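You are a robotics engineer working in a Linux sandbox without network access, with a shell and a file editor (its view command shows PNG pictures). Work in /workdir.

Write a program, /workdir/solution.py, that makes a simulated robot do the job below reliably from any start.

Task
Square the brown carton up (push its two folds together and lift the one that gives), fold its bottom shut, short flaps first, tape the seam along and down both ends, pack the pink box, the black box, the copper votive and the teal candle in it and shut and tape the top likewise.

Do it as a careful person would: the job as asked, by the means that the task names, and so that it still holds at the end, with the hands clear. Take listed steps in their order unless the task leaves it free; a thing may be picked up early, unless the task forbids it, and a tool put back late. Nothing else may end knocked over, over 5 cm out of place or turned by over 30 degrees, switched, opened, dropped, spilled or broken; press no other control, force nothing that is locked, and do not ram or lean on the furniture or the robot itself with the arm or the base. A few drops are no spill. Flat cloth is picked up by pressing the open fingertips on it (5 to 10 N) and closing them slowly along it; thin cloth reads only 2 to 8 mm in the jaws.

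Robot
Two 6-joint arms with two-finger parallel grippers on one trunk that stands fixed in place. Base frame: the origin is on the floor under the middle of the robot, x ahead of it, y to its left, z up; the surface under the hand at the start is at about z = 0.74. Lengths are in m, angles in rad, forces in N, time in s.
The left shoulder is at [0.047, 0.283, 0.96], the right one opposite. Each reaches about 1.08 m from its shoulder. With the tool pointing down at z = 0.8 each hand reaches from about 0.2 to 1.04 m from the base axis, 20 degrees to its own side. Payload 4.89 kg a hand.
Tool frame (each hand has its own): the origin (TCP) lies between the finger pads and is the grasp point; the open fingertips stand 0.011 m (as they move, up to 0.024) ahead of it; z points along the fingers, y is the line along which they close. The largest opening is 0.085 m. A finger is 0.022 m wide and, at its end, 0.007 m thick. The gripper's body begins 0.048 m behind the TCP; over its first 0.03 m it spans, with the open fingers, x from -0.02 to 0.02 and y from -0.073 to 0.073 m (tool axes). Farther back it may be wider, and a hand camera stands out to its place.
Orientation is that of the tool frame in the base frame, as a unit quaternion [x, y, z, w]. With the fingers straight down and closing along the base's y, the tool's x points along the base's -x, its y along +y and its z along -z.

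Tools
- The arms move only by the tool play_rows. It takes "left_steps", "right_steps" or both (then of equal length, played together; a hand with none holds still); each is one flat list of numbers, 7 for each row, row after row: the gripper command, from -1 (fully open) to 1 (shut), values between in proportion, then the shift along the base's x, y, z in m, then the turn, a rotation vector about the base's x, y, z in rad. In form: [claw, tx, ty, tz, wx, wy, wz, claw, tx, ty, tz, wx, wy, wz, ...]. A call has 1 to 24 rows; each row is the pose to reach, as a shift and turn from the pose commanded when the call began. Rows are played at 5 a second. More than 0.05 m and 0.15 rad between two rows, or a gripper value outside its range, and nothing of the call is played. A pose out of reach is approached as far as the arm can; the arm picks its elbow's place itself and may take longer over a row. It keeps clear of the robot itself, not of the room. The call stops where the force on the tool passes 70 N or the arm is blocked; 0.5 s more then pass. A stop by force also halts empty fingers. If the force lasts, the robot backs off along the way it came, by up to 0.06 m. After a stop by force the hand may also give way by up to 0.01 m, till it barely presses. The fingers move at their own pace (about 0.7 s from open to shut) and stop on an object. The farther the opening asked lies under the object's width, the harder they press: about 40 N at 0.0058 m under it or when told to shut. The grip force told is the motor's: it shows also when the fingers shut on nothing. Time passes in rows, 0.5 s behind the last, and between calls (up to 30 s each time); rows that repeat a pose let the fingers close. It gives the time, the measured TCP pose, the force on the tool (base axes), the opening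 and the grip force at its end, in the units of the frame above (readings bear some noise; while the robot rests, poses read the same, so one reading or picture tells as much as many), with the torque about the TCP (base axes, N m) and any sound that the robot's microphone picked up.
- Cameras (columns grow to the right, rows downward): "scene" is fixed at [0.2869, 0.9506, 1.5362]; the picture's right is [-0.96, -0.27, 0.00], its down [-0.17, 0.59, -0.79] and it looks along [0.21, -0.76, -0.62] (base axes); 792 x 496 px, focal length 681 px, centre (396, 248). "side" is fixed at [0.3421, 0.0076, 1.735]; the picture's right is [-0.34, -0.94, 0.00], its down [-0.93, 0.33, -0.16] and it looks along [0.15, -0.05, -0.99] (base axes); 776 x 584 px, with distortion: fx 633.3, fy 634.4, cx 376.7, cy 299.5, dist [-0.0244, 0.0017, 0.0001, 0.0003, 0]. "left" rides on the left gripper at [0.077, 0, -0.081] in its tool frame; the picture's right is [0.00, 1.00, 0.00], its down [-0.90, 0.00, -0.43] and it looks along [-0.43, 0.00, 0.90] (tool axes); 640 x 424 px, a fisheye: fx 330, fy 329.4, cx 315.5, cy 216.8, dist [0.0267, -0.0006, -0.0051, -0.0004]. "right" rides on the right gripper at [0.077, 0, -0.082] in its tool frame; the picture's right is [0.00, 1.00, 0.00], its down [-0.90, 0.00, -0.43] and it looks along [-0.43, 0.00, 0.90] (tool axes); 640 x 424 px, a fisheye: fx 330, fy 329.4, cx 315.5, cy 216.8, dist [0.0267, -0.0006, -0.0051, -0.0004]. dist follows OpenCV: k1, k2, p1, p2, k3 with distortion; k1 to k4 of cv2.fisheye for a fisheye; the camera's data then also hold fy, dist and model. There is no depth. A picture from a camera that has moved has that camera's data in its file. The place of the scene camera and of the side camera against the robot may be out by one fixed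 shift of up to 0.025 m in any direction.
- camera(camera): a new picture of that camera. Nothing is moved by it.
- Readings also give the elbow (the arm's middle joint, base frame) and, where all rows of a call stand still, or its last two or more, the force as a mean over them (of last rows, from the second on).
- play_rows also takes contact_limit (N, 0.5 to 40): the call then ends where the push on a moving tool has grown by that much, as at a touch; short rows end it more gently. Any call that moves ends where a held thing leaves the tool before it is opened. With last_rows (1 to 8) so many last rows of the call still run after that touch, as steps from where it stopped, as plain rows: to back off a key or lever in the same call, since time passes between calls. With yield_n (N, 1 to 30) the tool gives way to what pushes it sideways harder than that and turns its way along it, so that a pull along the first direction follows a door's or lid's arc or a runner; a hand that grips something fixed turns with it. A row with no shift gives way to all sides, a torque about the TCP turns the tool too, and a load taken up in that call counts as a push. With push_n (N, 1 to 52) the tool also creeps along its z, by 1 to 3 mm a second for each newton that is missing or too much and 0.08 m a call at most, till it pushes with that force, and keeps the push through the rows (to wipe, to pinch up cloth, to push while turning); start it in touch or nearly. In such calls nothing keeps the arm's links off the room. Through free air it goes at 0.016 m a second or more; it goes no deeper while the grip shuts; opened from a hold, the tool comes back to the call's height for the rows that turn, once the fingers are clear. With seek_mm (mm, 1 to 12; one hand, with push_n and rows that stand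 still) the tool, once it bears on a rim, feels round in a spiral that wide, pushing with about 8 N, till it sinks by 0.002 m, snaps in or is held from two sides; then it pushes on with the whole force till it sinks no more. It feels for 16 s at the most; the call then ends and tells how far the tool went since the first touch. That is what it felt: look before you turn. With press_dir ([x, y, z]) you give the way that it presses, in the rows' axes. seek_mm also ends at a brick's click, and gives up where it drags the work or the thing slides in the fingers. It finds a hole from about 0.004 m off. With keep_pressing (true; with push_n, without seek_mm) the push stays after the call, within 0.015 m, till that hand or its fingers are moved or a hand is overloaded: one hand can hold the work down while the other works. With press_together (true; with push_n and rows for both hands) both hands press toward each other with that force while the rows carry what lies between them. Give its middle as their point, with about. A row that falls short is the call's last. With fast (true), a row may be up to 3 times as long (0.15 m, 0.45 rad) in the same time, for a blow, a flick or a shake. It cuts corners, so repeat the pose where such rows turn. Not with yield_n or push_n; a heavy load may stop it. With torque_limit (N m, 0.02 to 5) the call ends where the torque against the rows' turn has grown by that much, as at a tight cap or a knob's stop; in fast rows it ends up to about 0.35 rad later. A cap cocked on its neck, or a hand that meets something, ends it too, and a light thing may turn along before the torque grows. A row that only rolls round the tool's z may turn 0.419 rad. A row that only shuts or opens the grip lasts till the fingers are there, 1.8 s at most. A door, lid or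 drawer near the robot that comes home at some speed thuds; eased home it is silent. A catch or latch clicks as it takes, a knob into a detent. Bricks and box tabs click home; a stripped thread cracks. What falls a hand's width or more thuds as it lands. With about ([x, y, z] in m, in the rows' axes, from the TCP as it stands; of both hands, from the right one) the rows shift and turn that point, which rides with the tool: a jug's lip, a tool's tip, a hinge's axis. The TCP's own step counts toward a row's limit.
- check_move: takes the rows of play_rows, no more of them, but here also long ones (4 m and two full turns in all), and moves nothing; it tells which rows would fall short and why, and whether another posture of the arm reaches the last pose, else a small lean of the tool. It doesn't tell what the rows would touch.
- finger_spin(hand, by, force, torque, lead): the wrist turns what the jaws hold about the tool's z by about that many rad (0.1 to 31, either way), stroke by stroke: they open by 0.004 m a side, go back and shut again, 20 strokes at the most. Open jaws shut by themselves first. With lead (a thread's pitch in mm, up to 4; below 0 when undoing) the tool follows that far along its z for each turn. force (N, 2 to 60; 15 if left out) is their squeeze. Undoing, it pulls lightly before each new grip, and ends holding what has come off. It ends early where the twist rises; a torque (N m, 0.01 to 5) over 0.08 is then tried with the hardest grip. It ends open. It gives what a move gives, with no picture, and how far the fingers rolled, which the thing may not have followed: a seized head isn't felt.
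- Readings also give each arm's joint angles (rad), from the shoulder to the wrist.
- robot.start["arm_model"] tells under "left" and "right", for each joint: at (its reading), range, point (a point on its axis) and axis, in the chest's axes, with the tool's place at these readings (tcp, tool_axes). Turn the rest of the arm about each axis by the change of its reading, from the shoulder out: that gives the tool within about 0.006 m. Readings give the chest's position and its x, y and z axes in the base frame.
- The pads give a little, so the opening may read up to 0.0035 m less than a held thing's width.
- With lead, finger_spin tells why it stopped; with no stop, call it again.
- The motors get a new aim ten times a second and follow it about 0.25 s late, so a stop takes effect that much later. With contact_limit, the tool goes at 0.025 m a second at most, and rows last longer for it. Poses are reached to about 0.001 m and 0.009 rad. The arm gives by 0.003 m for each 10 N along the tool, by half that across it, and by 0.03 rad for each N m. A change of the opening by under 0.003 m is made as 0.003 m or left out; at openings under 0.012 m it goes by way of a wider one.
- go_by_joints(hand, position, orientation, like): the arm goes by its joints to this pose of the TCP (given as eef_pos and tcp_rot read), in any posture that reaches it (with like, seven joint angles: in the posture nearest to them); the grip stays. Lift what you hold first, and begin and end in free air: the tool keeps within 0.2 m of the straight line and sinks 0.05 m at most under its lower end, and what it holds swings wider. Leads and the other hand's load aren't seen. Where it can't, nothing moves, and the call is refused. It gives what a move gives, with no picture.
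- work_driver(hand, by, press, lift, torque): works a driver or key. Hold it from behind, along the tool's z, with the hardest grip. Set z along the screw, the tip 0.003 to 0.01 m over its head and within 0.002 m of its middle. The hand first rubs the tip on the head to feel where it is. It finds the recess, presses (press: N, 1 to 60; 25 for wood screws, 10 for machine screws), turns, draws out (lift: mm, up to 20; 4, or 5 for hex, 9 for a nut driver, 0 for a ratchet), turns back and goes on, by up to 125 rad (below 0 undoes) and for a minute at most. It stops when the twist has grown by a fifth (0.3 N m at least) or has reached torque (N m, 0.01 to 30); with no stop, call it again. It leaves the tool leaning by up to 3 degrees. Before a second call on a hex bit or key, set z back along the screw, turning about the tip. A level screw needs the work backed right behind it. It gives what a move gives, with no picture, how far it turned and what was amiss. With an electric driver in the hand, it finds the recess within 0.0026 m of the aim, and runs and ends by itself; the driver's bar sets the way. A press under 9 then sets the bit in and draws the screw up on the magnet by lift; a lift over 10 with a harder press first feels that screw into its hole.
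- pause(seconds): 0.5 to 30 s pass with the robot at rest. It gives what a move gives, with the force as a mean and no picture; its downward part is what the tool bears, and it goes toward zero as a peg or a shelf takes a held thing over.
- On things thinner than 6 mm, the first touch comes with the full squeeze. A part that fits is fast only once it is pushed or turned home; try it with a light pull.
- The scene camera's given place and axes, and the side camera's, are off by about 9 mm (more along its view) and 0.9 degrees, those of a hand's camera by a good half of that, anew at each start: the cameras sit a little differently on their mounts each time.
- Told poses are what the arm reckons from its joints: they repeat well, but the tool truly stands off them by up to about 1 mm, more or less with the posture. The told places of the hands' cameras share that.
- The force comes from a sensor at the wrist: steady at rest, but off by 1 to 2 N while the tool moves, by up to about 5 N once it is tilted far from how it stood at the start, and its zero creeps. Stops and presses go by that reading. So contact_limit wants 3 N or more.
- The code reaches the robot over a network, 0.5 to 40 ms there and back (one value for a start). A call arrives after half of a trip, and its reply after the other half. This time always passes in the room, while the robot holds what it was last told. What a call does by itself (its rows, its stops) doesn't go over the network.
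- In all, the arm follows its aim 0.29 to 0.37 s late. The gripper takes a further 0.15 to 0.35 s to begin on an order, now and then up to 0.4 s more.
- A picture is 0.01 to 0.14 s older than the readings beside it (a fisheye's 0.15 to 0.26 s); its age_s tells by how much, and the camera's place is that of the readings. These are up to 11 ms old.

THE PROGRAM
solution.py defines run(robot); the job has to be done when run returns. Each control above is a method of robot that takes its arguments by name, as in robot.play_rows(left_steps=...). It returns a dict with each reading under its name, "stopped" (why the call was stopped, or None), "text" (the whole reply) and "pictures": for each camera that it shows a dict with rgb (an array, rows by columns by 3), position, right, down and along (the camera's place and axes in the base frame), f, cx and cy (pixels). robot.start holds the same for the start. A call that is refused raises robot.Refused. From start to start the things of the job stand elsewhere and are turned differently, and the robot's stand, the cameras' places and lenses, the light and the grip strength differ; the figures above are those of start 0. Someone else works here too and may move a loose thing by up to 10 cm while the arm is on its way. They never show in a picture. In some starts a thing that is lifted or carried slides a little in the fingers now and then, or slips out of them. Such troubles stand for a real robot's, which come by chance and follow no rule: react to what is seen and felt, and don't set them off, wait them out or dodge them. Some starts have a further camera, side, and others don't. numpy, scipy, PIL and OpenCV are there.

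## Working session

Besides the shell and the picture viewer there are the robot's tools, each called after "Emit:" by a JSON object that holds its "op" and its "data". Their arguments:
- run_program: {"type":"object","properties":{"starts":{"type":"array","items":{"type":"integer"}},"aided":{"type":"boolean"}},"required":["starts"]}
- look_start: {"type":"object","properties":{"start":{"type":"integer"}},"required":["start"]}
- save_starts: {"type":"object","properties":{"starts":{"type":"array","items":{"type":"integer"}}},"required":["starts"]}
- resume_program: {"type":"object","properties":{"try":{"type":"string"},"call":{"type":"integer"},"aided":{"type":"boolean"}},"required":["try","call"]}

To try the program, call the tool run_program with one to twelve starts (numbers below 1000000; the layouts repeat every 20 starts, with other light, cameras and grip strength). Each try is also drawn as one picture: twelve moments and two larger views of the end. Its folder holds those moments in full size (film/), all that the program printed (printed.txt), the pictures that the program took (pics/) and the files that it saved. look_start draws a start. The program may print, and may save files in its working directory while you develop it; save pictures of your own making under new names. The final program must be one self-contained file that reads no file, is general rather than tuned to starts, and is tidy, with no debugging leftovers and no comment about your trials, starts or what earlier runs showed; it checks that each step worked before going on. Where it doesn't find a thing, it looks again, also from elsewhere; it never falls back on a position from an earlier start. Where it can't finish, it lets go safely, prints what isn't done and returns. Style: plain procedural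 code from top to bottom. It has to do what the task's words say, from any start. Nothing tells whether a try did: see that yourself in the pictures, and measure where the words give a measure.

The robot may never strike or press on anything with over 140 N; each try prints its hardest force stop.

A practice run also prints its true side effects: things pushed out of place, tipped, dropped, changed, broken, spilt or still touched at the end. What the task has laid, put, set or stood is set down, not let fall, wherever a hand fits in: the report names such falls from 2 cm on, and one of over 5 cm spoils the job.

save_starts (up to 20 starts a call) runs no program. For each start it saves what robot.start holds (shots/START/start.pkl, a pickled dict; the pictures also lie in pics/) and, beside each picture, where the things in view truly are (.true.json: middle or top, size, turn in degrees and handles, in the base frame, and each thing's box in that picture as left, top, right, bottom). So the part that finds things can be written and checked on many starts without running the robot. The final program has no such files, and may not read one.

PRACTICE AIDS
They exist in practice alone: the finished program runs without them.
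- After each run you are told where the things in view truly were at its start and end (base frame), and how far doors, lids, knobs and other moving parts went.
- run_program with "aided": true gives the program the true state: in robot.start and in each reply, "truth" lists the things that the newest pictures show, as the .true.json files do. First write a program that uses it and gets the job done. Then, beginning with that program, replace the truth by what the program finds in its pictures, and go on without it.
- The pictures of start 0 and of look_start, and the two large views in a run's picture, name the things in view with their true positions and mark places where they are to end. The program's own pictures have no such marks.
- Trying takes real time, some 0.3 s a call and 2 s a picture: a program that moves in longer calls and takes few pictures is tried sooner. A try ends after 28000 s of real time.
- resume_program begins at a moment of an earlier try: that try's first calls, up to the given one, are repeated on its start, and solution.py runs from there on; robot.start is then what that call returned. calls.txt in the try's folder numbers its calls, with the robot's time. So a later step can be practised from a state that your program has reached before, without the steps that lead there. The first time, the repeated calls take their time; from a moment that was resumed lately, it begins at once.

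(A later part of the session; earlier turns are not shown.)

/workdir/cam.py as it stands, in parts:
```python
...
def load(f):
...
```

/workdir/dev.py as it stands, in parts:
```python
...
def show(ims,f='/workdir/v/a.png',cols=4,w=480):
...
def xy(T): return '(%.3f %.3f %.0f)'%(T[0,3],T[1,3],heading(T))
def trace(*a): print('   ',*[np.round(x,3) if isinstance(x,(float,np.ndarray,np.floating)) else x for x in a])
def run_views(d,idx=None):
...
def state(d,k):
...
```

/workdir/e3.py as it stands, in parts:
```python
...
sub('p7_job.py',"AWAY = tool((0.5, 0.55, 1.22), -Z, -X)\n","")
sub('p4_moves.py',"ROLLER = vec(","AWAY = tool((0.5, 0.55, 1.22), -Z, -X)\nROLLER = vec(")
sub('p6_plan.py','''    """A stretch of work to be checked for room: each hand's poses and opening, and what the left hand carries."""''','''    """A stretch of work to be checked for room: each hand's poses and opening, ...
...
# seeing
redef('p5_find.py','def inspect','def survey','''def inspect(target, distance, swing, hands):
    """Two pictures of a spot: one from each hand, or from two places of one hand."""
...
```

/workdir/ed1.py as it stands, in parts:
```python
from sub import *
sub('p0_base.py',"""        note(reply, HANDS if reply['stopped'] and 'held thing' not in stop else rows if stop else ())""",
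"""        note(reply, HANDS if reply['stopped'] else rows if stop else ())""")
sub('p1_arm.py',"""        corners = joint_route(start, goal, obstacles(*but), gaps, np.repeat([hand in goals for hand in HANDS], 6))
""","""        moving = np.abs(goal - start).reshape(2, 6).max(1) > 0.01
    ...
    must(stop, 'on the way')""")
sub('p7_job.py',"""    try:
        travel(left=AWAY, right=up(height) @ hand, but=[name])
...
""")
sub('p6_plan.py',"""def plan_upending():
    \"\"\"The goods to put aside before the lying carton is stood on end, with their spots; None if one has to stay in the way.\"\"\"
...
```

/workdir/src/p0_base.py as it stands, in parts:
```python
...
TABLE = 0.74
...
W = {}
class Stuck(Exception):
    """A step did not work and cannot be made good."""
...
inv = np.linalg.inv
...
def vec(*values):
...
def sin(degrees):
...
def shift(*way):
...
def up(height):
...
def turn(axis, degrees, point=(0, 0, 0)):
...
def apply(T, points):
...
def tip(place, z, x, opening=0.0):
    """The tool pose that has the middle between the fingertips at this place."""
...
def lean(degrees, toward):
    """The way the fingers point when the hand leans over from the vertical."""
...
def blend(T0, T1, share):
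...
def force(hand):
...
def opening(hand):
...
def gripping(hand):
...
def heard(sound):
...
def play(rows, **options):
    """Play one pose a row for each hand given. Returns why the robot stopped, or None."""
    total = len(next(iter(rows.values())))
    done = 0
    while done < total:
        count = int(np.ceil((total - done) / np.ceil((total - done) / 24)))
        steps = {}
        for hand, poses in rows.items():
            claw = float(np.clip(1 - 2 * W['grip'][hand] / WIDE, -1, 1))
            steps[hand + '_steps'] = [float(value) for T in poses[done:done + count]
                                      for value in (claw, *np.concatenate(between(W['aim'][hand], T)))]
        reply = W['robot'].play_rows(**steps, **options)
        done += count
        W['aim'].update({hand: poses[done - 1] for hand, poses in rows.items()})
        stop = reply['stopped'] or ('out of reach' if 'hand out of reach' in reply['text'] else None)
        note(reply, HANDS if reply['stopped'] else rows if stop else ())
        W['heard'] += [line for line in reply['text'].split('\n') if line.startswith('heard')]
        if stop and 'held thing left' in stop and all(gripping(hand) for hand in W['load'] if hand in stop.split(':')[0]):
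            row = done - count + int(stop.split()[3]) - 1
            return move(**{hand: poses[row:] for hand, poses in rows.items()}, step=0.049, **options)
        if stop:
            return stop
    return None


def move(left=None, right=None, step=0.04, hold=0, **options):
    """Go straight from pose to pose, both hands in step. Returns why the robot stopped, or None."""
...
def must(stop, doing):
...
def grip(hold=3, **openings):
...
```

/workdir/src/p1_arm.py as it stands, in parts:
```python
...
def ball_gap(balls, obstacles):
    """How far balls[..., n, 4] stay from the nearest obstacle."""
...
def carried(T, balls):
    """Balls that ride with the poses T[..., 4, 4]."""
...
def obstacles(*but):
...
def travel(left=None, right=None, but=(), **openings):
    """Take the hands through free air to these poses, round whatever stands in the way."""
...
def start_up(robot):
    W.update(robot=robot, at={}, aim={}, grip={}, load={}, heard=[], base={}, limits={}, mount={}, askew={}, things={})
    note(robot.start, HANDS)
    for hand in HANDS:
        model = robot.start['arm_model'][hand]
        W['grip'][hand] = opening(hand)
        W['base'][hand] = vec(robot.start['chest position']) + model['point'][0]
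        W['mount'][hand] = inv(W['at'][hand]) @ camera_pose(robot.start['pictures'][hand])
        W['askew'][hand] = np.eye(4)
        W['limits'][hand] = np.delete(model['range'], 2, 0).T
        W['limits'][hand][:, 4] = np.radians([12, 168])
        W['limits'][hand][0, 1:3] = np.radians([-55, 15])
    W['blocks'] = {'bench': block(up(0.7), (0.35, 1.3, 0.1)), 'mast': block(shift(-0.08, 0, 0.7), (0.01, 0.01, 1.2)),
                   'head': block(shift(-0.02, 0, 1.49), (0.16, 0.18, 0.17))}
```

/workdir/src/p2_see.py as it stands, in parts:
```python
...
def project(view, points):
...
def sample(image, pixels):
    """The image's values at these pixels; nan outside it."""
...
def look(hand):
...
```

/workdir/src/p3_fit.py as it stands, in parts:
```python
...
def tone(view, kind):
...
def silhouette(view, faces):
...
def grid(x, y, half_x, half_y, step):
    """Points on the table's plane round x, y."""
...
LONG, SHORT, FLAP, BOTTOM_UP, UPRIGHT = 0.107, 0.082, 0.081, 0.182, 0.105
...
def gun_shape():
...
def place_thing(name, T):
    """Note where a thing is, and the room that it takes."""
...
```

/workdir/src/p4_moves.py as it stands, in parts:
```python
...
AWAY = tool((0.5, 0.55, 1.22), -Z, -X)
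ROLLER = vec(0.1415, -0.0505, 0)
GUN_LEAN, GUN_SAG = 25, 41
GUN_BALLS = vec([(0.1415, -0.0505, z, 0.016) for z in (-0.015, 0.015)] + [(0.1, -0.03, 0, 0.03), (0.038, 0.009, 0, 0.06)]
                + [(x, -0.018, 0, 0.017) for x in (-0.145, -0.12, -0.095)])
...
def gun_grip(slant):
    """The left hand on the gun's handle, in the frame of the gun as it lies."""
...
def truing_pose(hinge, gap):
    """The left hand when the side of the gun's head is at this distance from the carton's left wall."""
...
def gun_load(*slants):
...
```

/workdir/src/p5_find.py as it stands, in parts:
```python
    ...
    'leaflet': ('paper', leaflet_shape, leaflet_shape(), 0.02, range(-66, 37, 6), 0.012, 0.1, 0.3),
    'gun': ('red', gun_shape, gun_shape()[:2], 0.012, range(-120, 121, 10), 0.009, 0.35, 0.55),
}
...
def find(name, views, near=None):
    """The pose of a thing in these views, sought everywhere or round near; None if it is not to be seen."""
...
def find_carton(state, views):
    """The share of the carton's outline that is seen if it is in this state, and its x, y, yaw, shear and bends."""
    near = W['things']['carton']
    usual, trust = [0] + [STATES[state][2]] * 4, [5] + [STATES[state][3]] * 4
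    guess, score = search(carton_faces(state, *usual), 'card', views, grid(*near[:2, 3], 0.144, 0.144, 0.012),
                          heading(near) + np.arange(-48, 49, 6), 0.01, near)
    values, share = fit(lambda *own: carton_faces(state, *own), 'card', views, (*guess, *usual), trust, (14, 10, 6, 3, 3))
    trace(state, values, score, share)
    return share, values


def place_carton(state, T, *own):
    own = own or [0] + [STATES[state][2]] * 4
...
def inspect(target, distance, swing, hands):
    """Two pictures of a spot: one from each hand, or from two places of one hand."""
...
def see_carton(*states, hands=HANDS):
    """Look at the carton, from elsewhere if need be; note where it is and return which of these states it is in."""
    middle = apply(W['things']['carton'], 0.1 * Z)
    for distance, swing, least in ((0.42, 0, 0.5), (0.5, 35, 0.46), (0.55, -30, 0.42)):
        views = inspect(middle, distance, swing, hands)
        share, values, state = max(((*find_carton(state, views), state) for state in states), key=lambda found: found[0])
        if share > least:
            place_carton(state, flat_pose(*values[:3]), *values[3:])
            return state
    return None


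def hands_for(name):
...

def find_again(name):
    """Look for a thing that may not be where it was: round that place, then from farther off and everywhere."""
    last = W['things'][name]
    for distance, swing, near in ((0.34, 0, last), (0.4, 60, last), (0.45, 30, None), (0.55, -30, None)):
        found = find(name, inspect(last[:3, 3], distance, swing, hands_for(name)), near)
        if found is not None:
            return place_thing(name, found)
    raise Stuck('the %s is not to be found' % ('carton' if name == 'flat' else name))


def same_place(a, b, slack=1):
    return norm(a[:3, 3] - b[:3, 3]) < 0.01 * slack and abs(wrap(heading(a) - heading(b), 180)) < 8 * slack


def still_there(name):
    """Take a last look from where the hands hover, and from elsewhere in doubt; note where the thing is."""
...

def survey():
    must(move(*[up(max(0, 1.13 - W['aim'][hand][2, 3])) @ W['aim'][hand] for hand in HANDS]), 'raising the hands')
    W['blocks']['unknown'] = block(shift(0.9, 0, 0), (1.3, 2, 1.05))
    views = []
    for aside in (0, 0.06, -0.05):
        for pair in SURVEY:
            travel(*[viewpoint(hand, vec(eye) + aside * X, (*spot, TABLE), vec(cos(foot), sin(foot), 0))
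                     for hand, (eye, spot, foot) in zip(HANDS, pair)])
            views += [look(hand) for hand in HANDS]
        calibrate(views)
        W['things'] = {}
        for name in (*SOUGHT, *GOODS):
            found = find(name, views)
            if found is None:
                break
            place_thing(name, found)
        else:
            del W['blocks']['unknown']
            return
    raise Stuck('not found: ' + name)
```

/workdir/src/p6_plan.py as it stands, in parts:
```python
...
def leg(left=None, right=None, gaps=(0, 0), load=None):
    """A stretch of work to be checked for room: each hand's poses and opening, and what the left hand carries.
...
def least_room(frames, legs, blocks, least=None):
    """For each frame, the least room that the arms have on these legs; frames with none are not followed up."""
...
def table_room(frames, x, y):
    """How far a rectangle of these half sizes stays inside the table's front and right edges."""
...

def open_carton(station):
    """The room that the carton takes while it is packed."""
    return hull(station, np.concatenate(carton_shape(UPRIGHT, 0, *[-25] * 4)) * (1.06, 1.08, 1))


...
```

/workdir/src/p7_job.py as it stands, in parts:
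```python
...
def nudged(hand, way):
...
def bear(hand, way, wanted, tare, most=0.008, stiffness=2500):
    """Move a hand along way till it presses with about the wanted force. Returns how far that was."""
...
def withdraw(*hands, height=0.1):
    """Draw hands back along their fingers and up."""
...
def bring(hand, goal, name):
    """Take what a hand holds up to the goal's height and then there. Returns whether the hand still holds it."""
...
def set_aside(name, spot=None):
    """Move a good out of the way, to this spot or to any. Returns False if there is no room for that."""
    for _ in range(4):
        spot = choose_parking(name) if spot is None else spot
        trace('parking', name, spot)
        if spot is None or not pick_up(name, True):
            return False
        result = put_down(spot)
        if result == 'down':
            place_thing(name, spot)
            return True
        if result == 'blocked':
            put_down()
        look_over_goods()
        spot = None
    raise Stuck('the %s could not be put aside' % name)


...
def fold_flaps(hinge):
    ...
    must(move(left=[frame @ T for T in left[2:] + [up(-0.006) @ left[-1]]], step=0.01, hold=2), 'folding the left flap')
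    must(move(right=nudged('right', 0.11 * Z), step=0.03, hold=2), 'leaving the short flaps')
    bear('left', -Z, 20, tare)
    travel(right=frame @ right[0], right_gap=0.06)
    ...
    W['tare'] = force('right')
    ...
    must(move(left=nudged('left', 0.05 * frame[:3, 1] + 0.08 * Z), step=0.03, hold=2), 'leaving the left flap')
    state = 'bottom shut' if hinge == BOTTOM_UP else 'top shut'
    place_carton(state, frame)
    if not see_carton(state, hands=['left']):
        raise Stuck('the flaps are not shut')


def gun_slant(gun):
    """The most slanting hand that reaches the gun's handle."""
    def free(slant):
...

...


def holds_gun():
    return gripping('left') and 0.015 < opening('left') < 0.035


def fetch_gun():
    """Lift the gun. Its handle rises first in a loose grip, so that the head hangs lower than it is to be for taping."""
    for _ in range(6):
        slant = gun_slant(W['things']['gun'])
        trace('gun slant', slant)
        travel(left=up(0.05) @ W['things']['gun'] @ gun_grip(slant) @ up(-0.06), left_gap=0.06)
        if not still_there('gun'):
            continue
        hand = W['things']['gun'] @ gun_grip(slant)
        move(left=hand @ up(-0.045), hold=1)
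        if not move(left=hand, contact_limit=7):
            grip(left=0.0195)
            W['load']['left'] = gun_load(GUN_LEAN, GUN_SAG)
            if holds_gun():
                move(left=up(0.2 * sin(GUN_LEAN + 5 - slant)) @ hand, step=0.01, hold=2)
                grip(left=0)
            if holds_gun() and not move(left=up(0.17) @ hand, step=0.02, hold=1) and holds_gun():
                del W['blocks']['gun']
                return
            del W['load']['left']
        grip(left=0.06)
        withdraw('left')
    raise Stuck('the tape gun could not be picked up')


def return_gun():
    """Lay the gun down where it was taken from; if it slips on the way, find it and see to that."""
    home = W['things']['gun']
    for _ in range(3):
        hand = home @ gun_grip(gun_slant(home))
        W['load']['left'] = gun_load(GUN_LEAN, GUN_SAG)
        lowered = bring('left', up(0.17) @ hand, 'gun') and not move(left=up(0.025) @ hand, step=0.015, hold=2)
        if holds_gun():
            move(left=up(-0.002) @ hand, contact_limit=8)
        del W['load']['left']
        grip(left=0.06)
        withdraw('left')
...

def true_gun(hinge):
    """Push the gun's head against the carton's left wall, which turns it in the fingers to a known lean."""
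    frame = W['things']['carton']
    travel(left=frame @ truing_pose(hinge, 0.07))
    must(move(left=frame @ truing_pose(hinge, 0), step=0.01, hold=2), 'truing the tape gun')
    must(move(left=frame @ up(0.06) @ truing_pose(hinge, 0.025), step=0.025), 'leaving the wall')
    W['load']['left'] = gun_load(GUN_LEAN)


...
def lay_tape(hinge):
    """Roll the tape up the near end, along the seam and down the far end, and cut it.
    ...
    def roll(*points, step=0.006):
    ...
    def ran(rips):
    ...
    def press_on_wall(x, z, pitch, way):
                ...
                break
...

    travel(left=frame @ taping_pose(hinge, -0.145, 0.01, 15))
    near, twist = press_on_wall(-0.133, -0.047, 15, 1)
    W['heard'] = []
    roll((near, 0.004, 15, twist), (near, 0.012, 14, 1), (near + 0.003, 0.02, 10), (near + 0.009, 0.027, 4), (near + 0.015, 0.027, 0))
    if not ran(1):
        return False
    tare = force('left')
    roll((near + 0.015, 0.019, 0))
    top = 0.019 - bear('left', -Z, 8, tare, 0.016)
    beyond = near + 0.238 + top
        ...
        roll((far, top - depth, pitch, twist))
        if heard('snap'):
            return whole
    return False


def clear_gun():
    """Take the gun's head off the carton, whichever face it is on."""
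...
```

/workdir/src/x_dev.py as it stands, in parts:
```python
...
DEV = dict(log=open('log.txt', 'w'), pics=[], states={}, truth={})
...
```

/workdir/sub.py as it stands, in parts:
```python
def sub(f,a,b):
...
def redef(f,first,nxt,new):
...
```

```bash
cd /workdir && ./tl 053_start108 632 662; grep -n "snap" runs/053_start108/log.txt | cut -c1-330; echo; ./tl 053_start116 288 300;  grep -n "snap" runs/053_start116/log.txt | cut -c1-330
```

```text
632 -7,225 F0.7,-8.2 o22g20 R12 
632.0 gun off [ 7. -0. 1.] twist -1.0 lean -0.6 [-0.66, -0.36, -0.12]
638 -227,188 F0.8,-7.9 o22g20 R12 
640 -215,132 F0.3,-8.3 o22g20 R13 
641 -211,132 F0.3,-8.3 o22g20 R12 
642 -208,131 F0.5,-8.1 o22g21 R13 
643 -205,132 F-1.2,-7.8 o22g20 R12 
645 -204,132 F-1.2,-7.7 o22g21 R12 
646 -203,132 F-2.6,-7.8 o22g21 R12 
647 -203,132 F-3.2,-8.0 o23g21 R12 rip
648 -204,132 F-3.3,-8.3 o23g21 R12 
650 -203,132 F-3.5,-8.7 o24g21 R13 
651 -204,132 F-3.8,-8.4 o25g21 R12 
652 -204,132 F-4.5,-8.2 o26g21 R12 
652.1 wall -0.12 11 4.808
656 -191,199 F-0.6,-7.6 o22g20 R12 snap, rip, rip
659 -138,221 F0.7,-8.3 o22g20 R12 
659.3 tape heard 2 1 False
659.3 gun off [11. -0. 0.] twist -2.0 lean 0.1 [-0.7, -0.37, -0.15]
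662 -183,306 F0.6,-8.3 o22g20 R12 snap
164: 276.5    . l[677, 117, 1036] F[4.0, 4.0, -5.6] o27g20 r[465, -46, 944] F[-3.5, -2.6, 16.2] o0 heard: snap
360: 656.0    . l[276, -12, 1044] F[-1.4, 2.6, -7.6] o22g20 r[523, 58, 865] F[0.0, -1.3, 12.4] o62g3 heard: snap, rip, rip
365: 661.8    . l[284, -9, 1151] F[0.0, 2.3, -8.3] o22g20 r[523, 58, 865] F[-0.2, -1.0, 12.2] o62g3 heard: snap
407: 737.8    . l[275, -12, 1044] F[-0.4, 2.1, -8.6] o22g20 r[524, 60, 865] F[-0.5, -0.8, 12.7] o62g3 heard: snap, rip, rip
412: 743.6    . l[282, -10, 1150] F[-0.4, 2.5, -8.4] o22g20 r[524, 60, 865] F[-0.5, -1.0, 12.1] o62g4 heard: snap
455: 821.6    . l[276, -13, 1043] F[-0.5, 2.5, -8.2] o22g20 r[525, 60, 865] F[-1.7, 0.0, 12.8] o62g3 heard: snap, rip, rip, rip
460: 827.4    . l[284, -10, 1150] F[-0.1, 1.8, -8.5] o22g20 r[525, 60, 865] F[-1.4, 0.1, 12.4] o62g3 heard: snap

288 254,156 F7.3,-1.5 o27g26 R23 
288.5 wall 0.126 11 6.435
288.5 tape heard 1 0 True
291 254,102 F7.0,-0.9 o27g26 R23 rip
291.4 near, top, beyond, far -0.121 0.015 0.138 0.126
293 233,117 F5.9,-2.4 o27g26 R23 snap
293.4 gun off [ 14. -14. 7.] twist 2.8 lean -11.2 [0.44, -1.03, -0.02]
296 231,202 F1.1,-2.1 o22g25 R23 rip
298 231,202 F0.9,-1.9 o22g25 R-1 
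172: 293.4    . l[642, 77, 1039] F[6.5, -0.6, -2.4] o27g26 r[426, -85, 945] F[-5.6, -0.6, 23.2] o0 heard: snap
177: 301.8    . l[455, 166, 1220] F[-0.9, -1.9, -2.6] o22g26 r[426, -111, 1027] F[-2.0, 0.2, -0.6] o0 heard: snap
```

```bash
cd /workdir && ls runs/053_start116 runs/053_start116/pics | tail -30; sed -n 165,200p runs/053_start116/log.txt | cut -c1-220
```

```text
045_left.json
045_left.png
046_right.json
046_right.png
062_left.json
062_left.png
063_right.json
063_right.png
076_left.json
076_left.png
077_right.json
077_right.png
100_left.json
100_left.png
103_left.json
103_left.png
105_left.json
105_left.png
117_left.json
117_left.png
162_left.json
162_left.png
173_left.json
173_left.png
174_right.json
174_right.png
175_scene.json
175_scene.png
178_scene.json
178_scene.png
 286.0    . l[662, 84, 1077] F[5.3, -0.5, -2.4] o24g26 r[426, -85, 945] F[-5.2, -1.2, 23.2] o0 
 287.2    . l[662, 84, 1078] F[6.0, -0.8, -1.8] o25g26 r[426, -85, 945] F[-5.3, -1.1, 22.9] o0 
 288.5    . l[662, 84, 1078] F[7.8, 0.0, -1.5] o27g26 r[426, -85, 945] F[-5.5, -1.4, 23.2] o0 
 288.5 wall 0.126 11 6.435
 288.5 tape heard 1 0 True
 291.4    . l[662, 84, 1024] F[7.4, 0.0, -0.9] o27g26 r[426, -85, 945] F[-5.5, -1.3, 23.0] o0 heard: rip
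 291.4 near, top, beyond, far -0.121 0.015 0.138 0.126
 293.4    . l[642, 77, 1039] F[6.5, -0.6, -2.4] o27g26 r[426, -85, 945] F[-5.6, -0.6, 23.2] o0 heard: snap
 293.4 gun off [ 14. -14.   7.] twist 2.8 lean -11.2 [0.44, -1.03, -0.02]
 293.4   pic 21 left TRUE [0.398, 0.077, 0.871] -160.0 90 bbf=90 btf=0 bw=92 fbf=90 lbf=89 lw=87 rbf=89 rtf=0 rw=87
 296.1    . l[640, 76, 1124] F[1.7, -1.6, -2.1] o22g25 r[426, -85, 945] F[-5.0, -0.9, 22.9] o0 heard: rip
 297.5    . l[640, 76, 1124] F[1.5, -1.5, -1.9] o22g25 r[426, -112, 1027] F[-1.6, -0.1, -1.0] o0 
 301.8    . l[455, 166, 1220] F[-0.9, -1.9, -2.6] o22g26 r[426, -111, 1027] F[-2.0, 0.2, -0.6] o0 heard: snap
 305.3    . l[361, 354, 939] F[0.2, 0.0, -3.9] o22g25 r[426, -111, 1027] F[-1.7, 0.4, -0.9] o0 
 309.3    . l[361, 353, 794] F[0.5, 0.1, -1.3] o22g26 r[426, -111, 1027] F[-1.8, 0.1, -0.5] o0 
 311.3    . l[361, 353, 768] F[0.2, 0.0, -2.4] o22g26 r[426, -111, 1027] F[-1.6, 0.3, -0.3] o0 stopped in row 1 (left hand): the force on the tool changed by as much as was asked; the commanded pose now lies on the row's
 313.4    . l[361, 353, 768] F[0.1, -0.2, -0.1] o60 r[426, -111, 1027] F[-2.0, 0.5, -0.1] o0 
 315.7    . l[362, 353, 868] F[-0.1, 0.1, -0.2] o60 r[426, -111, 1027] F[-1.6, -0.1, -0.5] o0 
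 318.9    . l[361, 106, 1128] F[-0.2, 0.1, -0.1] o60 r[360, -114, 1129] F[-0.2, 0.2, -0.4] o0 
 318.9   pic 22 left TRUE [0.399, 0.071, 0.871] -160.0 90 bbf=90 btf=1 bw=92 fbf=90 ftf=1 lbf=89 lw=87 rbf=89 rtf=0 rw=87
 318.9   pic 23 right TRUE [0.399, 0.071, 0.871] -160.0 90 bbf=90 btf=1 bw=92 fbf=90 ftf=1 lbf=89 lw=87 rbf=89 rtf=0 rw=87
 318.9 bottom shut [ 0.423 -0.007 20.379  3.648 90.    90.    90.001 89.977] 0.525 0.731
 318.9 bottom sprung [ 0.422 -0.007 20.132  4.376 50.452 62.326 80.528 45.78 ] 0.452 0.734
 318.9 Traceback (most recent call last):
  File "solution.py", line 1986, in run
    step()
    ~~~~^^
  File "solution.py", line 2024, in <lambda>
    STEPS[4] = ('tape its bottom', lambda: checked(BOTTOM_UP))
                                           ~~~~~~~^^^^^^^^^^^
  File "solution.py", line 2019, in checked
    tape_seam(hinge)
    ~~~~~~~~~^^^^^^^
  File "solution.py", line 1832, in tape_seam
    raise Stuck('the tape does not hold')
<run_path>.Stuck: the tape does not hold
```

```bash
cd /workdir && cat > t_v.py <<'E'
exec(open('dev.py').read())
d='runs/053_start116/pics/'
ims=[cv2.imread(d+f)[:,:,::-1] for f in ('162_left.png','173_left.png','174_right.png')]
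s=cv2.imread(d+'175_scene.png')[:,:,::-1]
show(ims+[s[40:40+424,80:720]],cols=2,w=640)
E
python3 t_v.py
```

```text
(no output)
```

View /workdir/v/a.png

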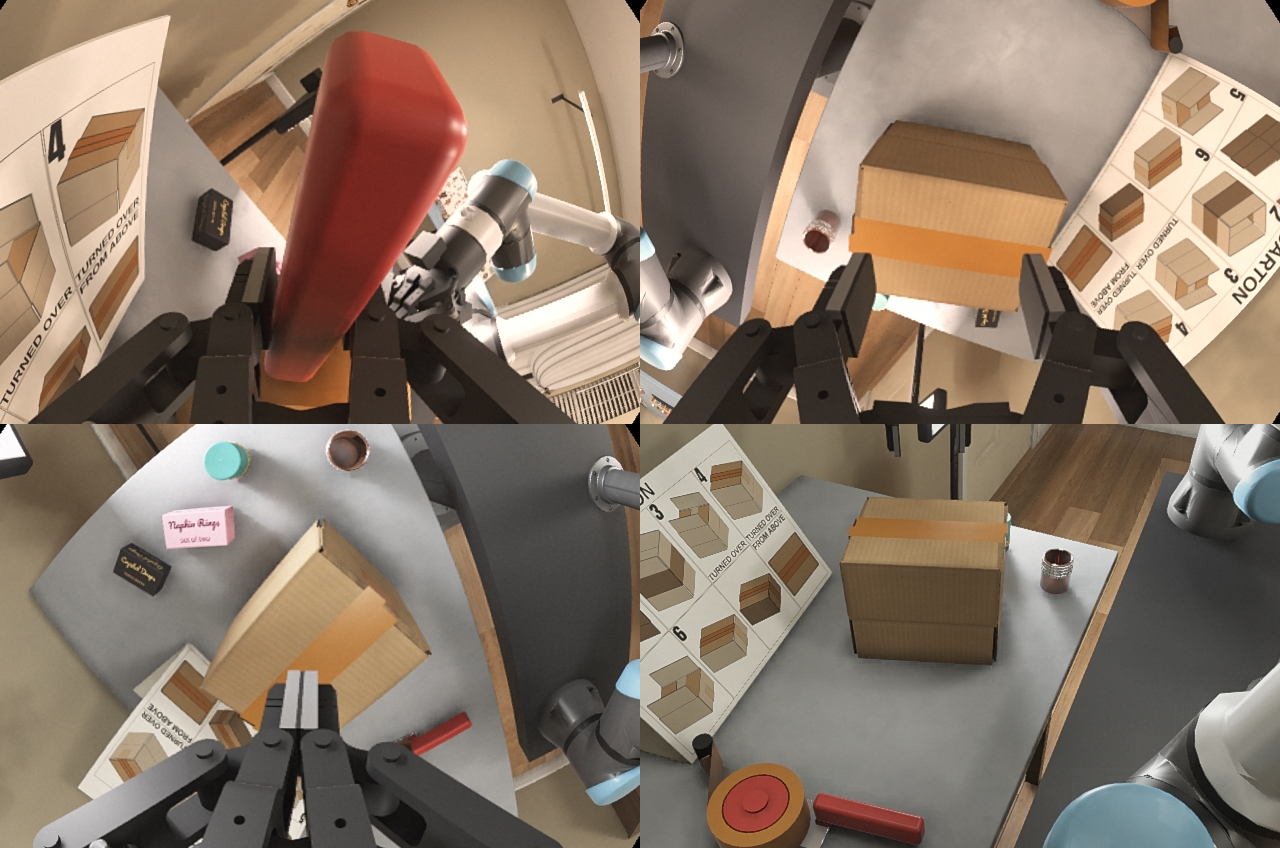

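```bash
cd /workdir && cat > t_s.py <<'E'
exec(open('dev.py').read())
def slide(view,T):
    xs=np.arange(-0.1535,-0.08,0.002)
    pts=apply(T@inv(gun_grip(GUN_LEAN)),np.c_[xs,np.full(len(xs),-0.018),np.full(len(xs),0.041)])
    red=sample(tone(view,'red'),project(view,pts))
    return red
for s in (105,108,116,119,113):
    d='053_start%d'%s
    P=pickle.load(open(glob.glob('runs/'+d)[0]+'/views.pkl','rb'))
    idx=[i for i,p in enumerate(P) if p['hand']=='left' and p['reply']['left_finger_force']>3 and 0.015<p['reply']['left_opening']<0.035]
    for i in idx:
        v=run_views(d,[i])[0]; g=v['truth'].get('red tape gun')
        if not g: continue
        G=inv(W['at']['left']@inv(gun_grip(GUN_LEAN))); m=apply(G,g['centre'])-0.029*Z
        print(s,i,(m*1000).round(),''.join('-' if np.isnan(x) else str(int(x*9.9)) for x in slide(v,W['at']['left'])))
E
python3 t_s.py
cat > t_g.py <<'E'
exec(open('dev.py').read())
seen=set()
for d in sorted(glob.glob('runs/0[45][0-9]_start*'))[::-1]:
    s=int(d.split('start')[-1])%20
    if s in seen or not os.path.exists(d+'/state.pkl'): continue
    S=pickle.load(open(d+'/state.pkl','rb'))
    if 4 not in S: continue
    seen.add(s); W.update(S[4]); gun=W['things']['gun']
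    out=[]
    for slant in range(25,-5,-5):
        poses = [gun_grip(slant), gun_grip(slant) @ up(-0.06), up(0.05) @ gun_grip(slant) @ up(-0.06), up(0.17) @ gun_grip(slant)]
        out.append(least_room(gun[None], [leg(poses, gaps=(0.06, 0))], obstacles('gun'))[0])
    print(s,xy(gun),(vec(out)*1000).round())
E
python3 t_g.py | sort -n
```

```text
105 22 [ 57.  -1. -10.] ----000009992------999999999999999999
105 23 [ 57.   1. -10.] 0000000009995999999999999999999999999
105 30 [ 4.  0. -1.] ----999999999-------99999999999999999
105 31 [ 5. -1.  1.] 9999999999999999999999999999999999999
105 51 [ 4. -0. -1.] ----999999999------999999999999999998
105 52 [ 1.  7. -1.] 0000023599999999999999999999999999999
105 56 [ 3. -0. -0.] ----9999999999----9999999999999999999
105 57 [10.  1. -1.] 0099999299999999999999999999999999999
105 61 [ 4.  0. -1.] ----999999999------999999999999999999
105 62 [ 6. -2.  1.] 9999999999999999999999999999999999999
108 18 [ 7. -0.  1.] ----29999999999999-------------------
108 19 [ 14. -14.   7.] ---0000000366566668--99999999--------
108 44 [ 7. -0.  1.] ---99299999999999--------------------
108 45 [11. -0.  0.] ---099999999999999-------------------
108 49 [ 7. -1. -0.] ---997999999999999-------------------
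108 50 [11. -0. -1.] ---099999999999999-------------------
108 54 [ 8. -1.  1.] ---999799999999999-------------------
108 55 [11. -1.  0.] ---099999999999999-------------------
116 20 [ 7. -1.  2.] -------999999-----------9------------
116 21 [ 14. -14.   7.] --000000000000000023579999999-9999999
119 26 [7. 0. 1.] 09999992999999999999999999999999-----
119 27 [ 8. -2.  2.] 09999999999999999999999999999999-----
113 24 [ 1. -1.  1.] ----9999999--------9999---999---999--
113 25 [-1. -1.  6.] 9999999999999999999999999999999-9999-
113 50 [ 1. -0.  0.] ----999999--------9999999999999-999--
113 51 [ 2. -3.  3.] 99999999999999999999999999999999999--
2 (0.473 0.454 3) [-44. -14.  13.  33.  34.  34.]
3 (0.991 0.334 -41) [33. 33. 33. 33. 34. 33.]
4 (0.436 0.416 11) [-71. -41. -15.   5.  25.  34.]
5 (0.499 0.474 10) [-10.  15.  33.  33.  34.  34.]
6 (0.457 0.501 -3) [-47. -20.   5.  24.  30.  34.]
7 (0.525 0.440 17) [29. 33. 33. 33. 34. 34.]
8 (0.448 0.424 10) [-62. -31.  -4.  16.  34.  34.]
9 (0.871 0.255 -45) [33. 33. 33. 33. 34. 34.]
10 (0.437 0.551 13) [-60. -29.  -2.  19.  28.  34.]
11 (0.461 0.550 11) [-37.  -8.  18.  30.  34.  34.]
12 (0.611 0.553 7) [33. 33. 33. 33. 34. 34.]
13 (0.516 0.426 -0) [ 2. 26. 33. 33. 34. 34.]
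14 (0.832 0.267 -35) [33. 33. 33. 33. 34. 34.]
15 (0.521 0.464 17) [21. 33. 33. 33. 34. 34.]
16 (0.410 0.380 9) [-86. -56. -36. -14.   5.  25.]
17 (0.546 0.402 6) [33. 33. 33. 33. 34. 34.]
18 (0.553 0.403 -13) [33. 33. 33. 33. 34. 34.]
19 (0.430 0.429 1) [-85. -54. -31.  -8.  13.  34.]
```

```bash
cd /workdir && cat > t_v.py <<'E'
exec(open('dev.py').read())
V=run_views('053_start105',[22,23,30])+run_views('053_start108',[18,45])+run_views('053_start113',[24])
show([v['raw'] for v in V],cols=3,w=420)
E
python3 t_v.py; ./tl 053_start105 225 266
```

```text
226 -46,26 F-3.2,20.1 o0 R-0 
227 -46,26 F-3.0,19.8 o0 R-1 
232 -45,25 F-0.5,20.2 o0 R13 
234 -43,98 F-0.5,-0.7 o0 R14 
236 -42,208 F-0.1,-0.3 o0 R14 
238 54,208 F-0.6,-0.1 o0 R14 
238.4 bottom shut [ 0.504 0.018 12.02 1.956 90. 90. 90. 90. ] 0.485 0.85
238.4 ===== 4 tape its bottom
238.4 gun slant 20
243 17,-47 F0.0,0.1 o60 R14 
243.2 gun [ 0.496 0.475 10.125] 0.875 0.85
245 18,-110 F0.3,0.1 o60 R13 
247 34,-153 F0.3,0.5 o60 R14 
249 34,-153 F-0.2,0.5 o22g8 R14 
251 34,-118 F0.3,-2.6 o22g8 R14 
253 34,-118 F0.5,-3.2 o22g42 R13 
255 34,17 F0.0,-4.5 o22g42 R14 
256 34,17 F-0.4,-3.7 o22g43 R11 
261 -5,166 F-0.9,-5.1 o22g43 R11 
263 -5,166 F0.0,-3.4 o22g43 R12 
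264 -5,226 F-0.7,-5.6 o22g43 R12 
264.4 gun off [ 57. -1. -10.] twist 10.8 lean -0.7 [-0.23, -0.12, 0.15]
```

View /workdir/v/a.png

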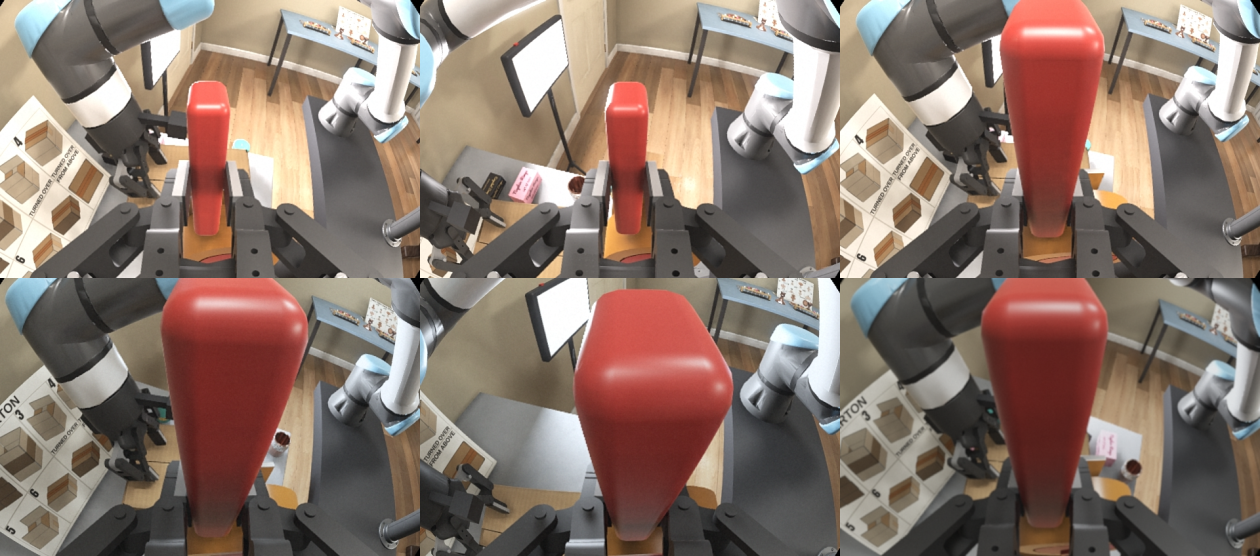

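```bash
cd /workdir && grep -A3 "^ 25[35]\.[0-9]" runs/053_start105/log.txt | cut -c1-260 | head -8; cat > t_s.py <<'E'
exec(open('dev.py').read())
def slide(view,T):
    red = np.nan_to_num(2*tone(view, 'red') - 1)
    def match(at):
        slid, slant = at
        G = T @ inv(gun_grip(slant)) @ shift(slid, 0, 0)
        return (red * silhouette(view, [apply(G, face) for face in gun_shape()[1:]])).sum()
    return max(itertools.product(np.arange(0, 0.08, 0.004), range(13, 42, 3)), key=match)
for s in (105,108,116,119,113,107,114,115,117,118):
    d='053_start%d'%s
    P=pickle.load(open(glob.glob('runs/'+d)[0]+'/views.pkl','rb'))
    idx=[i for i,p in enumerate(P) if p['hand']=='left' and p['reply']['left_finger_force']>3 and 0.015<p['reply']['left_opening']<0.035]
    o=[]
    for i in idx[::2]:
        v=run_views(d,[i])[0]; g=v['truth'].get('red tape gun')
        if not g: continue
        G=inv(W['at']['left']@inv(gun_grip(GUN_LEAN))); m=apply(G,g['centre'])-0.029*Z
        dd = m + 0.029 * Z - apply(G, g['handles'][0]); t=time.time(); r=slide(v,W['at']['left'])
        o.append('%d/%d -> %d/%d'%(m[0]*1000,25+np.degrees(np.arctan2(dd[2],dd[0])),r[0]*1000,r[1]))
    print(s,' | '.join(o),'%.2f'%(time.time()-t))
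E
python3 t_s.py
```

```text
105 56/35 -> 40/13 | 4/25 -> 4/28 | 4/25 -> 8/25 | 3/25 -> 8/25 | 4/25 -> 8/25 0.18
108 6/26 -> 8/25 | 6/24 -> 8/28 | 6/24 -> 8/25 | 7/24 -> 8/28 0.16
116 6/24 -> 12/28 0.13
119 7/23 -> 8/31 0.16
113 0/25 -> 4/28 | 1/23 -> 4/31 0.16
107 2/25 -> 8/25 | 1/25 -> 4/25 0.15
114 -2/24 -> 0/31 0.16
115 2/26 -> 8/22 | 2/25 -> 8/22 | 2/25 -> 8/22 0.19
117 2/25 -> 0/25 | 4/22 -> 12/28 0.15
118 0/26 -> 4/25 | 0/25 -> 4/25 | 0/25 -> 4/25 0.15
```

```bash
cd /workdir && cat > ed.py <<'E'
from sub import *
# state choice
sub('p5_find.py','''"""The share of the carton's outline that is seen if it is in this state, and its x, y, yaw, shear and bends."""''',
 '''"""The score and the share of the carton's outline that is seen if it is in this state, and its x, y, yaw, shear and bends."""''')
sub('p5_find.py','''    return share, values


def place_carton''','''    return score, share, values


def place_carton''')
sub('p5_find.py','''        share, values, state = max(((*find_carton(state, views), state) for state in states), key=lambda found: found[0])''',
'''        _, share, values, state = max(((*find_carton(state, views), state) for state in states), key=lambda found: found[0] + found[1])''')
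sub('p5_find.py',"range(-120, 121, 10), 0.009","range(-180, 180, 10), 0.009")
redef('p5_find.py','def find_again','def same_place','''def find_again(name, *spots):
    """Look for a thing that may not be where it was: round these spots or its last place, then from farther off and everywhere."""
    spots += (W['things'][name],)
    for distance, swing, close in ((0.34, 0, True), (0.4, 60, True), (0.45, 30, False), (0.55, -30, False)):
        for spot in spots:
            found = find(name, inspect(vec(*spot[:2, 3], TABLE), distance, swing, hands_for(name)), spot if close else None)
            if found is not None:
                return place_thing(name, found)
    raise Stuck('the %s is not to be found' % ('carton' if name == 'flat' else name))


''')
sub('p5_find.py','''def survey():''','''def gun_slide():
    """How far the gun has slid forward in the fingers, by how its handle looks to the hand's camera."""
    view = look('left')
    red = np.nan_to_num(2 * tone(view, 'red') - 1)

    def match(at):
        gun = W['at']['left'] @ inv(gun_grip(at[1])) @ shift(at[0], 0, 0)
        return (red * silhouette(view, [apply(gun, face) for face in gun_shape()[1:]])).sum()

    return max(itertools.product(np.arange(0, 0.08, 0.004), range(13, GUN_SAG + 1, 4)), key=match)[0]


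def survey():''')
sub('p6_plan.py','''def open_carton(station):''','''def gun_room(frames, slant):
    """The room that the left hand has at this slant to take the gun up from each of these frames."""
    hand = gun_grip(slant)
    return least_room(frames, [leg([hand, hand @ up(-0.06), up(0.05) @ hand @ up(-0.06), up(0.17) @ hand], gaps=(0.06, 0))], obstacles('gun'))


def gun_slant(gun):
    """The most slanting hand that reaches the gun's handle."""
    return max(range(GUN_LEAN, -5, -5), key=lambda slant: min(gun_room(gun[None], slant)[0], 0.01))


def choose_drag():
    """The pose in which the shut left hand presses on the gun's hub, and the shortest way to where the handle can be gripped."""
    gun, blocks = W['things']['gun'], obstacles('gun')
    ways = grid(0, 0, 0.18, 0.18, 0.015) * (1, 1, 0)
    frames = vec([shift(way) @ gun for way in ways])
    free = np.maximum(gun_room(frames, 0), gun_room(frames, 10))
    free = np.min([free, table_room(frames, 0.06, 0.06), ball_gap(carried(frames, GUN_BALLS), blocks) + 0.01], 0)
    for share in (0.33, 0.67):
        free = np.minimum(free, ball_gap(carried(vec([shift(share * way) @ gun for way in ways]), GUN_BALLS), blocks) + 0.025)
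    for way in sorted(ways[free > 0.015], key=norm)[:20]:
        hands = vec([tip(apply(gun, HUB), lean(tilt, way), turn(Z, spin)[:3, 0]) for tilt in (10, 25) for spin in range(0, 360, 30)])
        ends = [np.eye(4), up(0.06), shift(way), up(0.06) @ shift(way)]
        rooms = np.min([least_room(end @ hands, [leg(np.eye(4))], blocks) for end in ends], 0)
        if rooms.max() > 0.005:
            return hands[rooms.argmax()], way
    raise Stuck('no room to take the tape gun')


def open_carton(station):''')
sub('p4_moves.py',"ROLLER = vec(0.1415, -0.0505, 0)\n","ROLLER, HUB = vec(0.1415, -0.0505, 0), vec(0.03, 0.005, 0.056)\n")
redef('p7_job.py','def gun_slant','def true_gun','''def holds_gun():
    return gripping('left') and 0.015 < opening('left') < 0.035


def drag_gun():
    """Press on the gun where it lies too near something to be gripped, and draw it away."""
    hand, way = choose_drag()
    trace('drag', hand, way)
    travel(left=up(0.06) @ hand, left_gap=0)
    must(move(left=up(0.015) @ hand, hold=2), 'going to the tape gun')
    tare = force('left')
    move(left=up(-0.008) @ hand, contact_limit=6)
    bear('left', -Z, 12, tare)
    move(left=nudged('left', way), step=0.008, hold=1)
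    must(move(left=nudged('left', 0.06 * Z)), 'leaving the tape gun')
    place_thing('gun', shift(way) @ W['things']['gun'])
    find_again('gun')


def fetch_gun():
    """Lift the gun. Its handle rises first in a loose grip, so that the head hangs lower than it is to be for taping."""
    for _ in range(8):
        slant = gun_slant(W['things']['gun'])
        trace('gun slant', slant, gun_room(W['things']['gun'][None], slant))
        if gun_room(W['things']['gun'][None], slant)[0] <= 0:
            drag_gun()
            continue
        travel(left=up(0.05) @ W['things']['gun'] @ gun_grip(slant) @ up(-0.06), left_gap=0.06)
        if not still_there('gun'):
            continue
        hand = W['things']['gun'] @ gun_grip(slant)
        move(left=hand @ up(-0.045), hold=1)
        if not move(left=hand, contact_limit=7):
            grip(left=0.0195)
            W['load']['left'] = gun_load(GUN_LEAN, GUN_SAG)
            if holds_gun():
                move(left=up(0.2 * sin(GUN_LEAN + 5 - slant)) @ hand, step=0.01, hold=2)
                grip(left=0)
            if holds_gun() and not move(left=up(0.17) @ hand, step=0.02, hold=1) and holds_gun():
                del W['blocks']['gun']
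                return
            del W['load']['left']
        grip(left=0.06)
        withdraw('left')
    raise Stuck('the tape gun could not be picked up')


def return_gun():
    """Lay the gun down where it was taken from; if it has slipped, find it and see to that."""
    home = W['things']['gun']
    for _ in range(3):
        hand = home @ gun_grip(gun_slant(home))
        W['load']['left'] = gun_load(GUN_LEAN, GUN_SAG)
        if holds_gun() and bring('left', up(0.17) @ hand, 'gun'):
            slide = gun_slide()
            trace('slide', slide)
            hand = shift(-max(slide - 0.008, 0) * home[:3, 0]) @ hand
            move(left=[up(0.17) @ hand, up(0.025) @ hand], step=0.015, hold=2)
        laid = holds_gun()
        if laid:
            move(left=up(-0.002) @ hand, contact_limit=8)
        del W['load']['left']
        grip(left=0.06)
        withdraw('left')
        if laid:
            return place_thing('gun', home)
        find_again('gun', W['lost'] @ inv(gun_grip(GUN_LEAN)))
        if same_place(W['things']['gun'], home, 3):
            return
        fetch_gun()
    raise Stuck('the tape gun could not be put back')


''')
sub('p0_base.py','''        if stop and 'held thing left' in stop and all(''','''        for hand in W['load']:
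            W['lost'] = W['at'][hand] if gripping(hand) or stop else W['lost']
        if stop and 'held thing left' in stop and all(''')
sub('p1_arm.py',"heard=[], base={}","heard=[], lost=np.eye(4), base={}")
sub('p7_job.py','''    near, twist = press_on_wall(-0.133, -0.047, 15, 1)
    W['heard'] = []
    roll((near, 0.004, 15, twist), (near, 0.012, 14, 1), (near + 0.003, 0.02, 10), (near + 0.009, 0.027, 4), (near + 0.015, 0.027, 0))
    if not ran(1):
        return False
    tare = force('left')
    roll((near + 0.015, 0.019, 0))
''','''    near, twist = press_on_wall(-0.133, -0.047 if hinge == BOTTOM_UP else -0.044, 15, 1)
    roll((near, -0.028, 15, twist))
    trace('first stretch', W['heard'][-2:])
    W['heard'] = []
    roll((near, 0.004, 15, twist), (near, 0.012, 14, 1), (near + 0.003, 0.02, 10), (near + 0.011, 0.027, 4), (near + 0.023, 0.027, 0))
    if not ran(1):
        return False
    tare = force('left')
    roll((near + 0.023, 0.019, 0))
''')
sub('p7_job.py','''        if heard('snap'):
            return whole
    return False
''','''        if heard('snap'):
            break
    roll((far, top - depth, pitch))
    return whole and heard('snap') > 0
''')
sub('p7_job.py','''            true_gun(hinge)
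            whole = lay_tape(hinge)
        except Stuck:
            if holds_gun():
                raise
            whole = False
        clear_gun()
''','''            true_gun(hinge)
            whole = gun_slide() < 0.022 and lay_tape(hinge)
        except Stuck:
            if holds_gun():
                raise
            whole = False
        clear_gun()
''')
sub('p7_job.py','''    state = 'bottom shut' if hinge == BOTTOM_UP else 'top shut'
    for _ in range(3):
        fetch_gun()''','''    state = 'bottom shut' if hinge == BOTTOM_UP else 'top shut'
    for _ in range(4):
        fetch_gun()''')
sub('p7_job.py','''        if result == 'blocked':
            break
        find_again(name)''','''        if result == 'blocked':
            break
        find_again(name, W['lost'])''')
E
python3 ed.py; grep -n "lost" src/*.py
```

```text
src/p0_base.py:159:            W['lost'] = W['at'][hand] if gripping(hand) or stop else W['lost']
src/p1_arm.py:185:    W.update(robot=robot, at={}, aim={}, grip={}, load={}, heard=[], lost=np.eye(4), base={}, limits={}, mount={}, askew={}, things={})
src/p7_job.py:87:    Returns 'down', 'lost', or 'blocked' if it is still held."""
src/p7_job.py:101:    return 'down' if there else 'lost'
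src/p7_job.py:381:        find_again('gun', W['lost'] @ inv(gun_grip(GUN_LEAN)))
src/p7_job.py:537:        find_again(name, W['lost'])
```

```bash
cd /workdir && cat > e_g.py <<'E'

_true = true_gun
DEV['drops'] = 1


def true_gun(hinge):
    if not DEV['drops']:
        return _true(hinge)
    DEV['drops'] -= 1
    share = np.random.default_rng(int(abs(W['things']['gun'][0, 3]) * 1e5)).uniform(0.45, 1)
    travel(left=blend(W['aim']['left'], W['things']['carton'] @ truing_pose(hinge, 0.07), share))
    grip(left=0.06)
    W['lost'] = W['at']['left']
    trace('DROPPED', share, W['lost'])
    W['robot'].camera(camera='scene')
    raise Stuck('dropped')
E
EXP=e_g.py ./mk 4
```

```text
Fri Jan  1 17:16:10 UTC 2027
```

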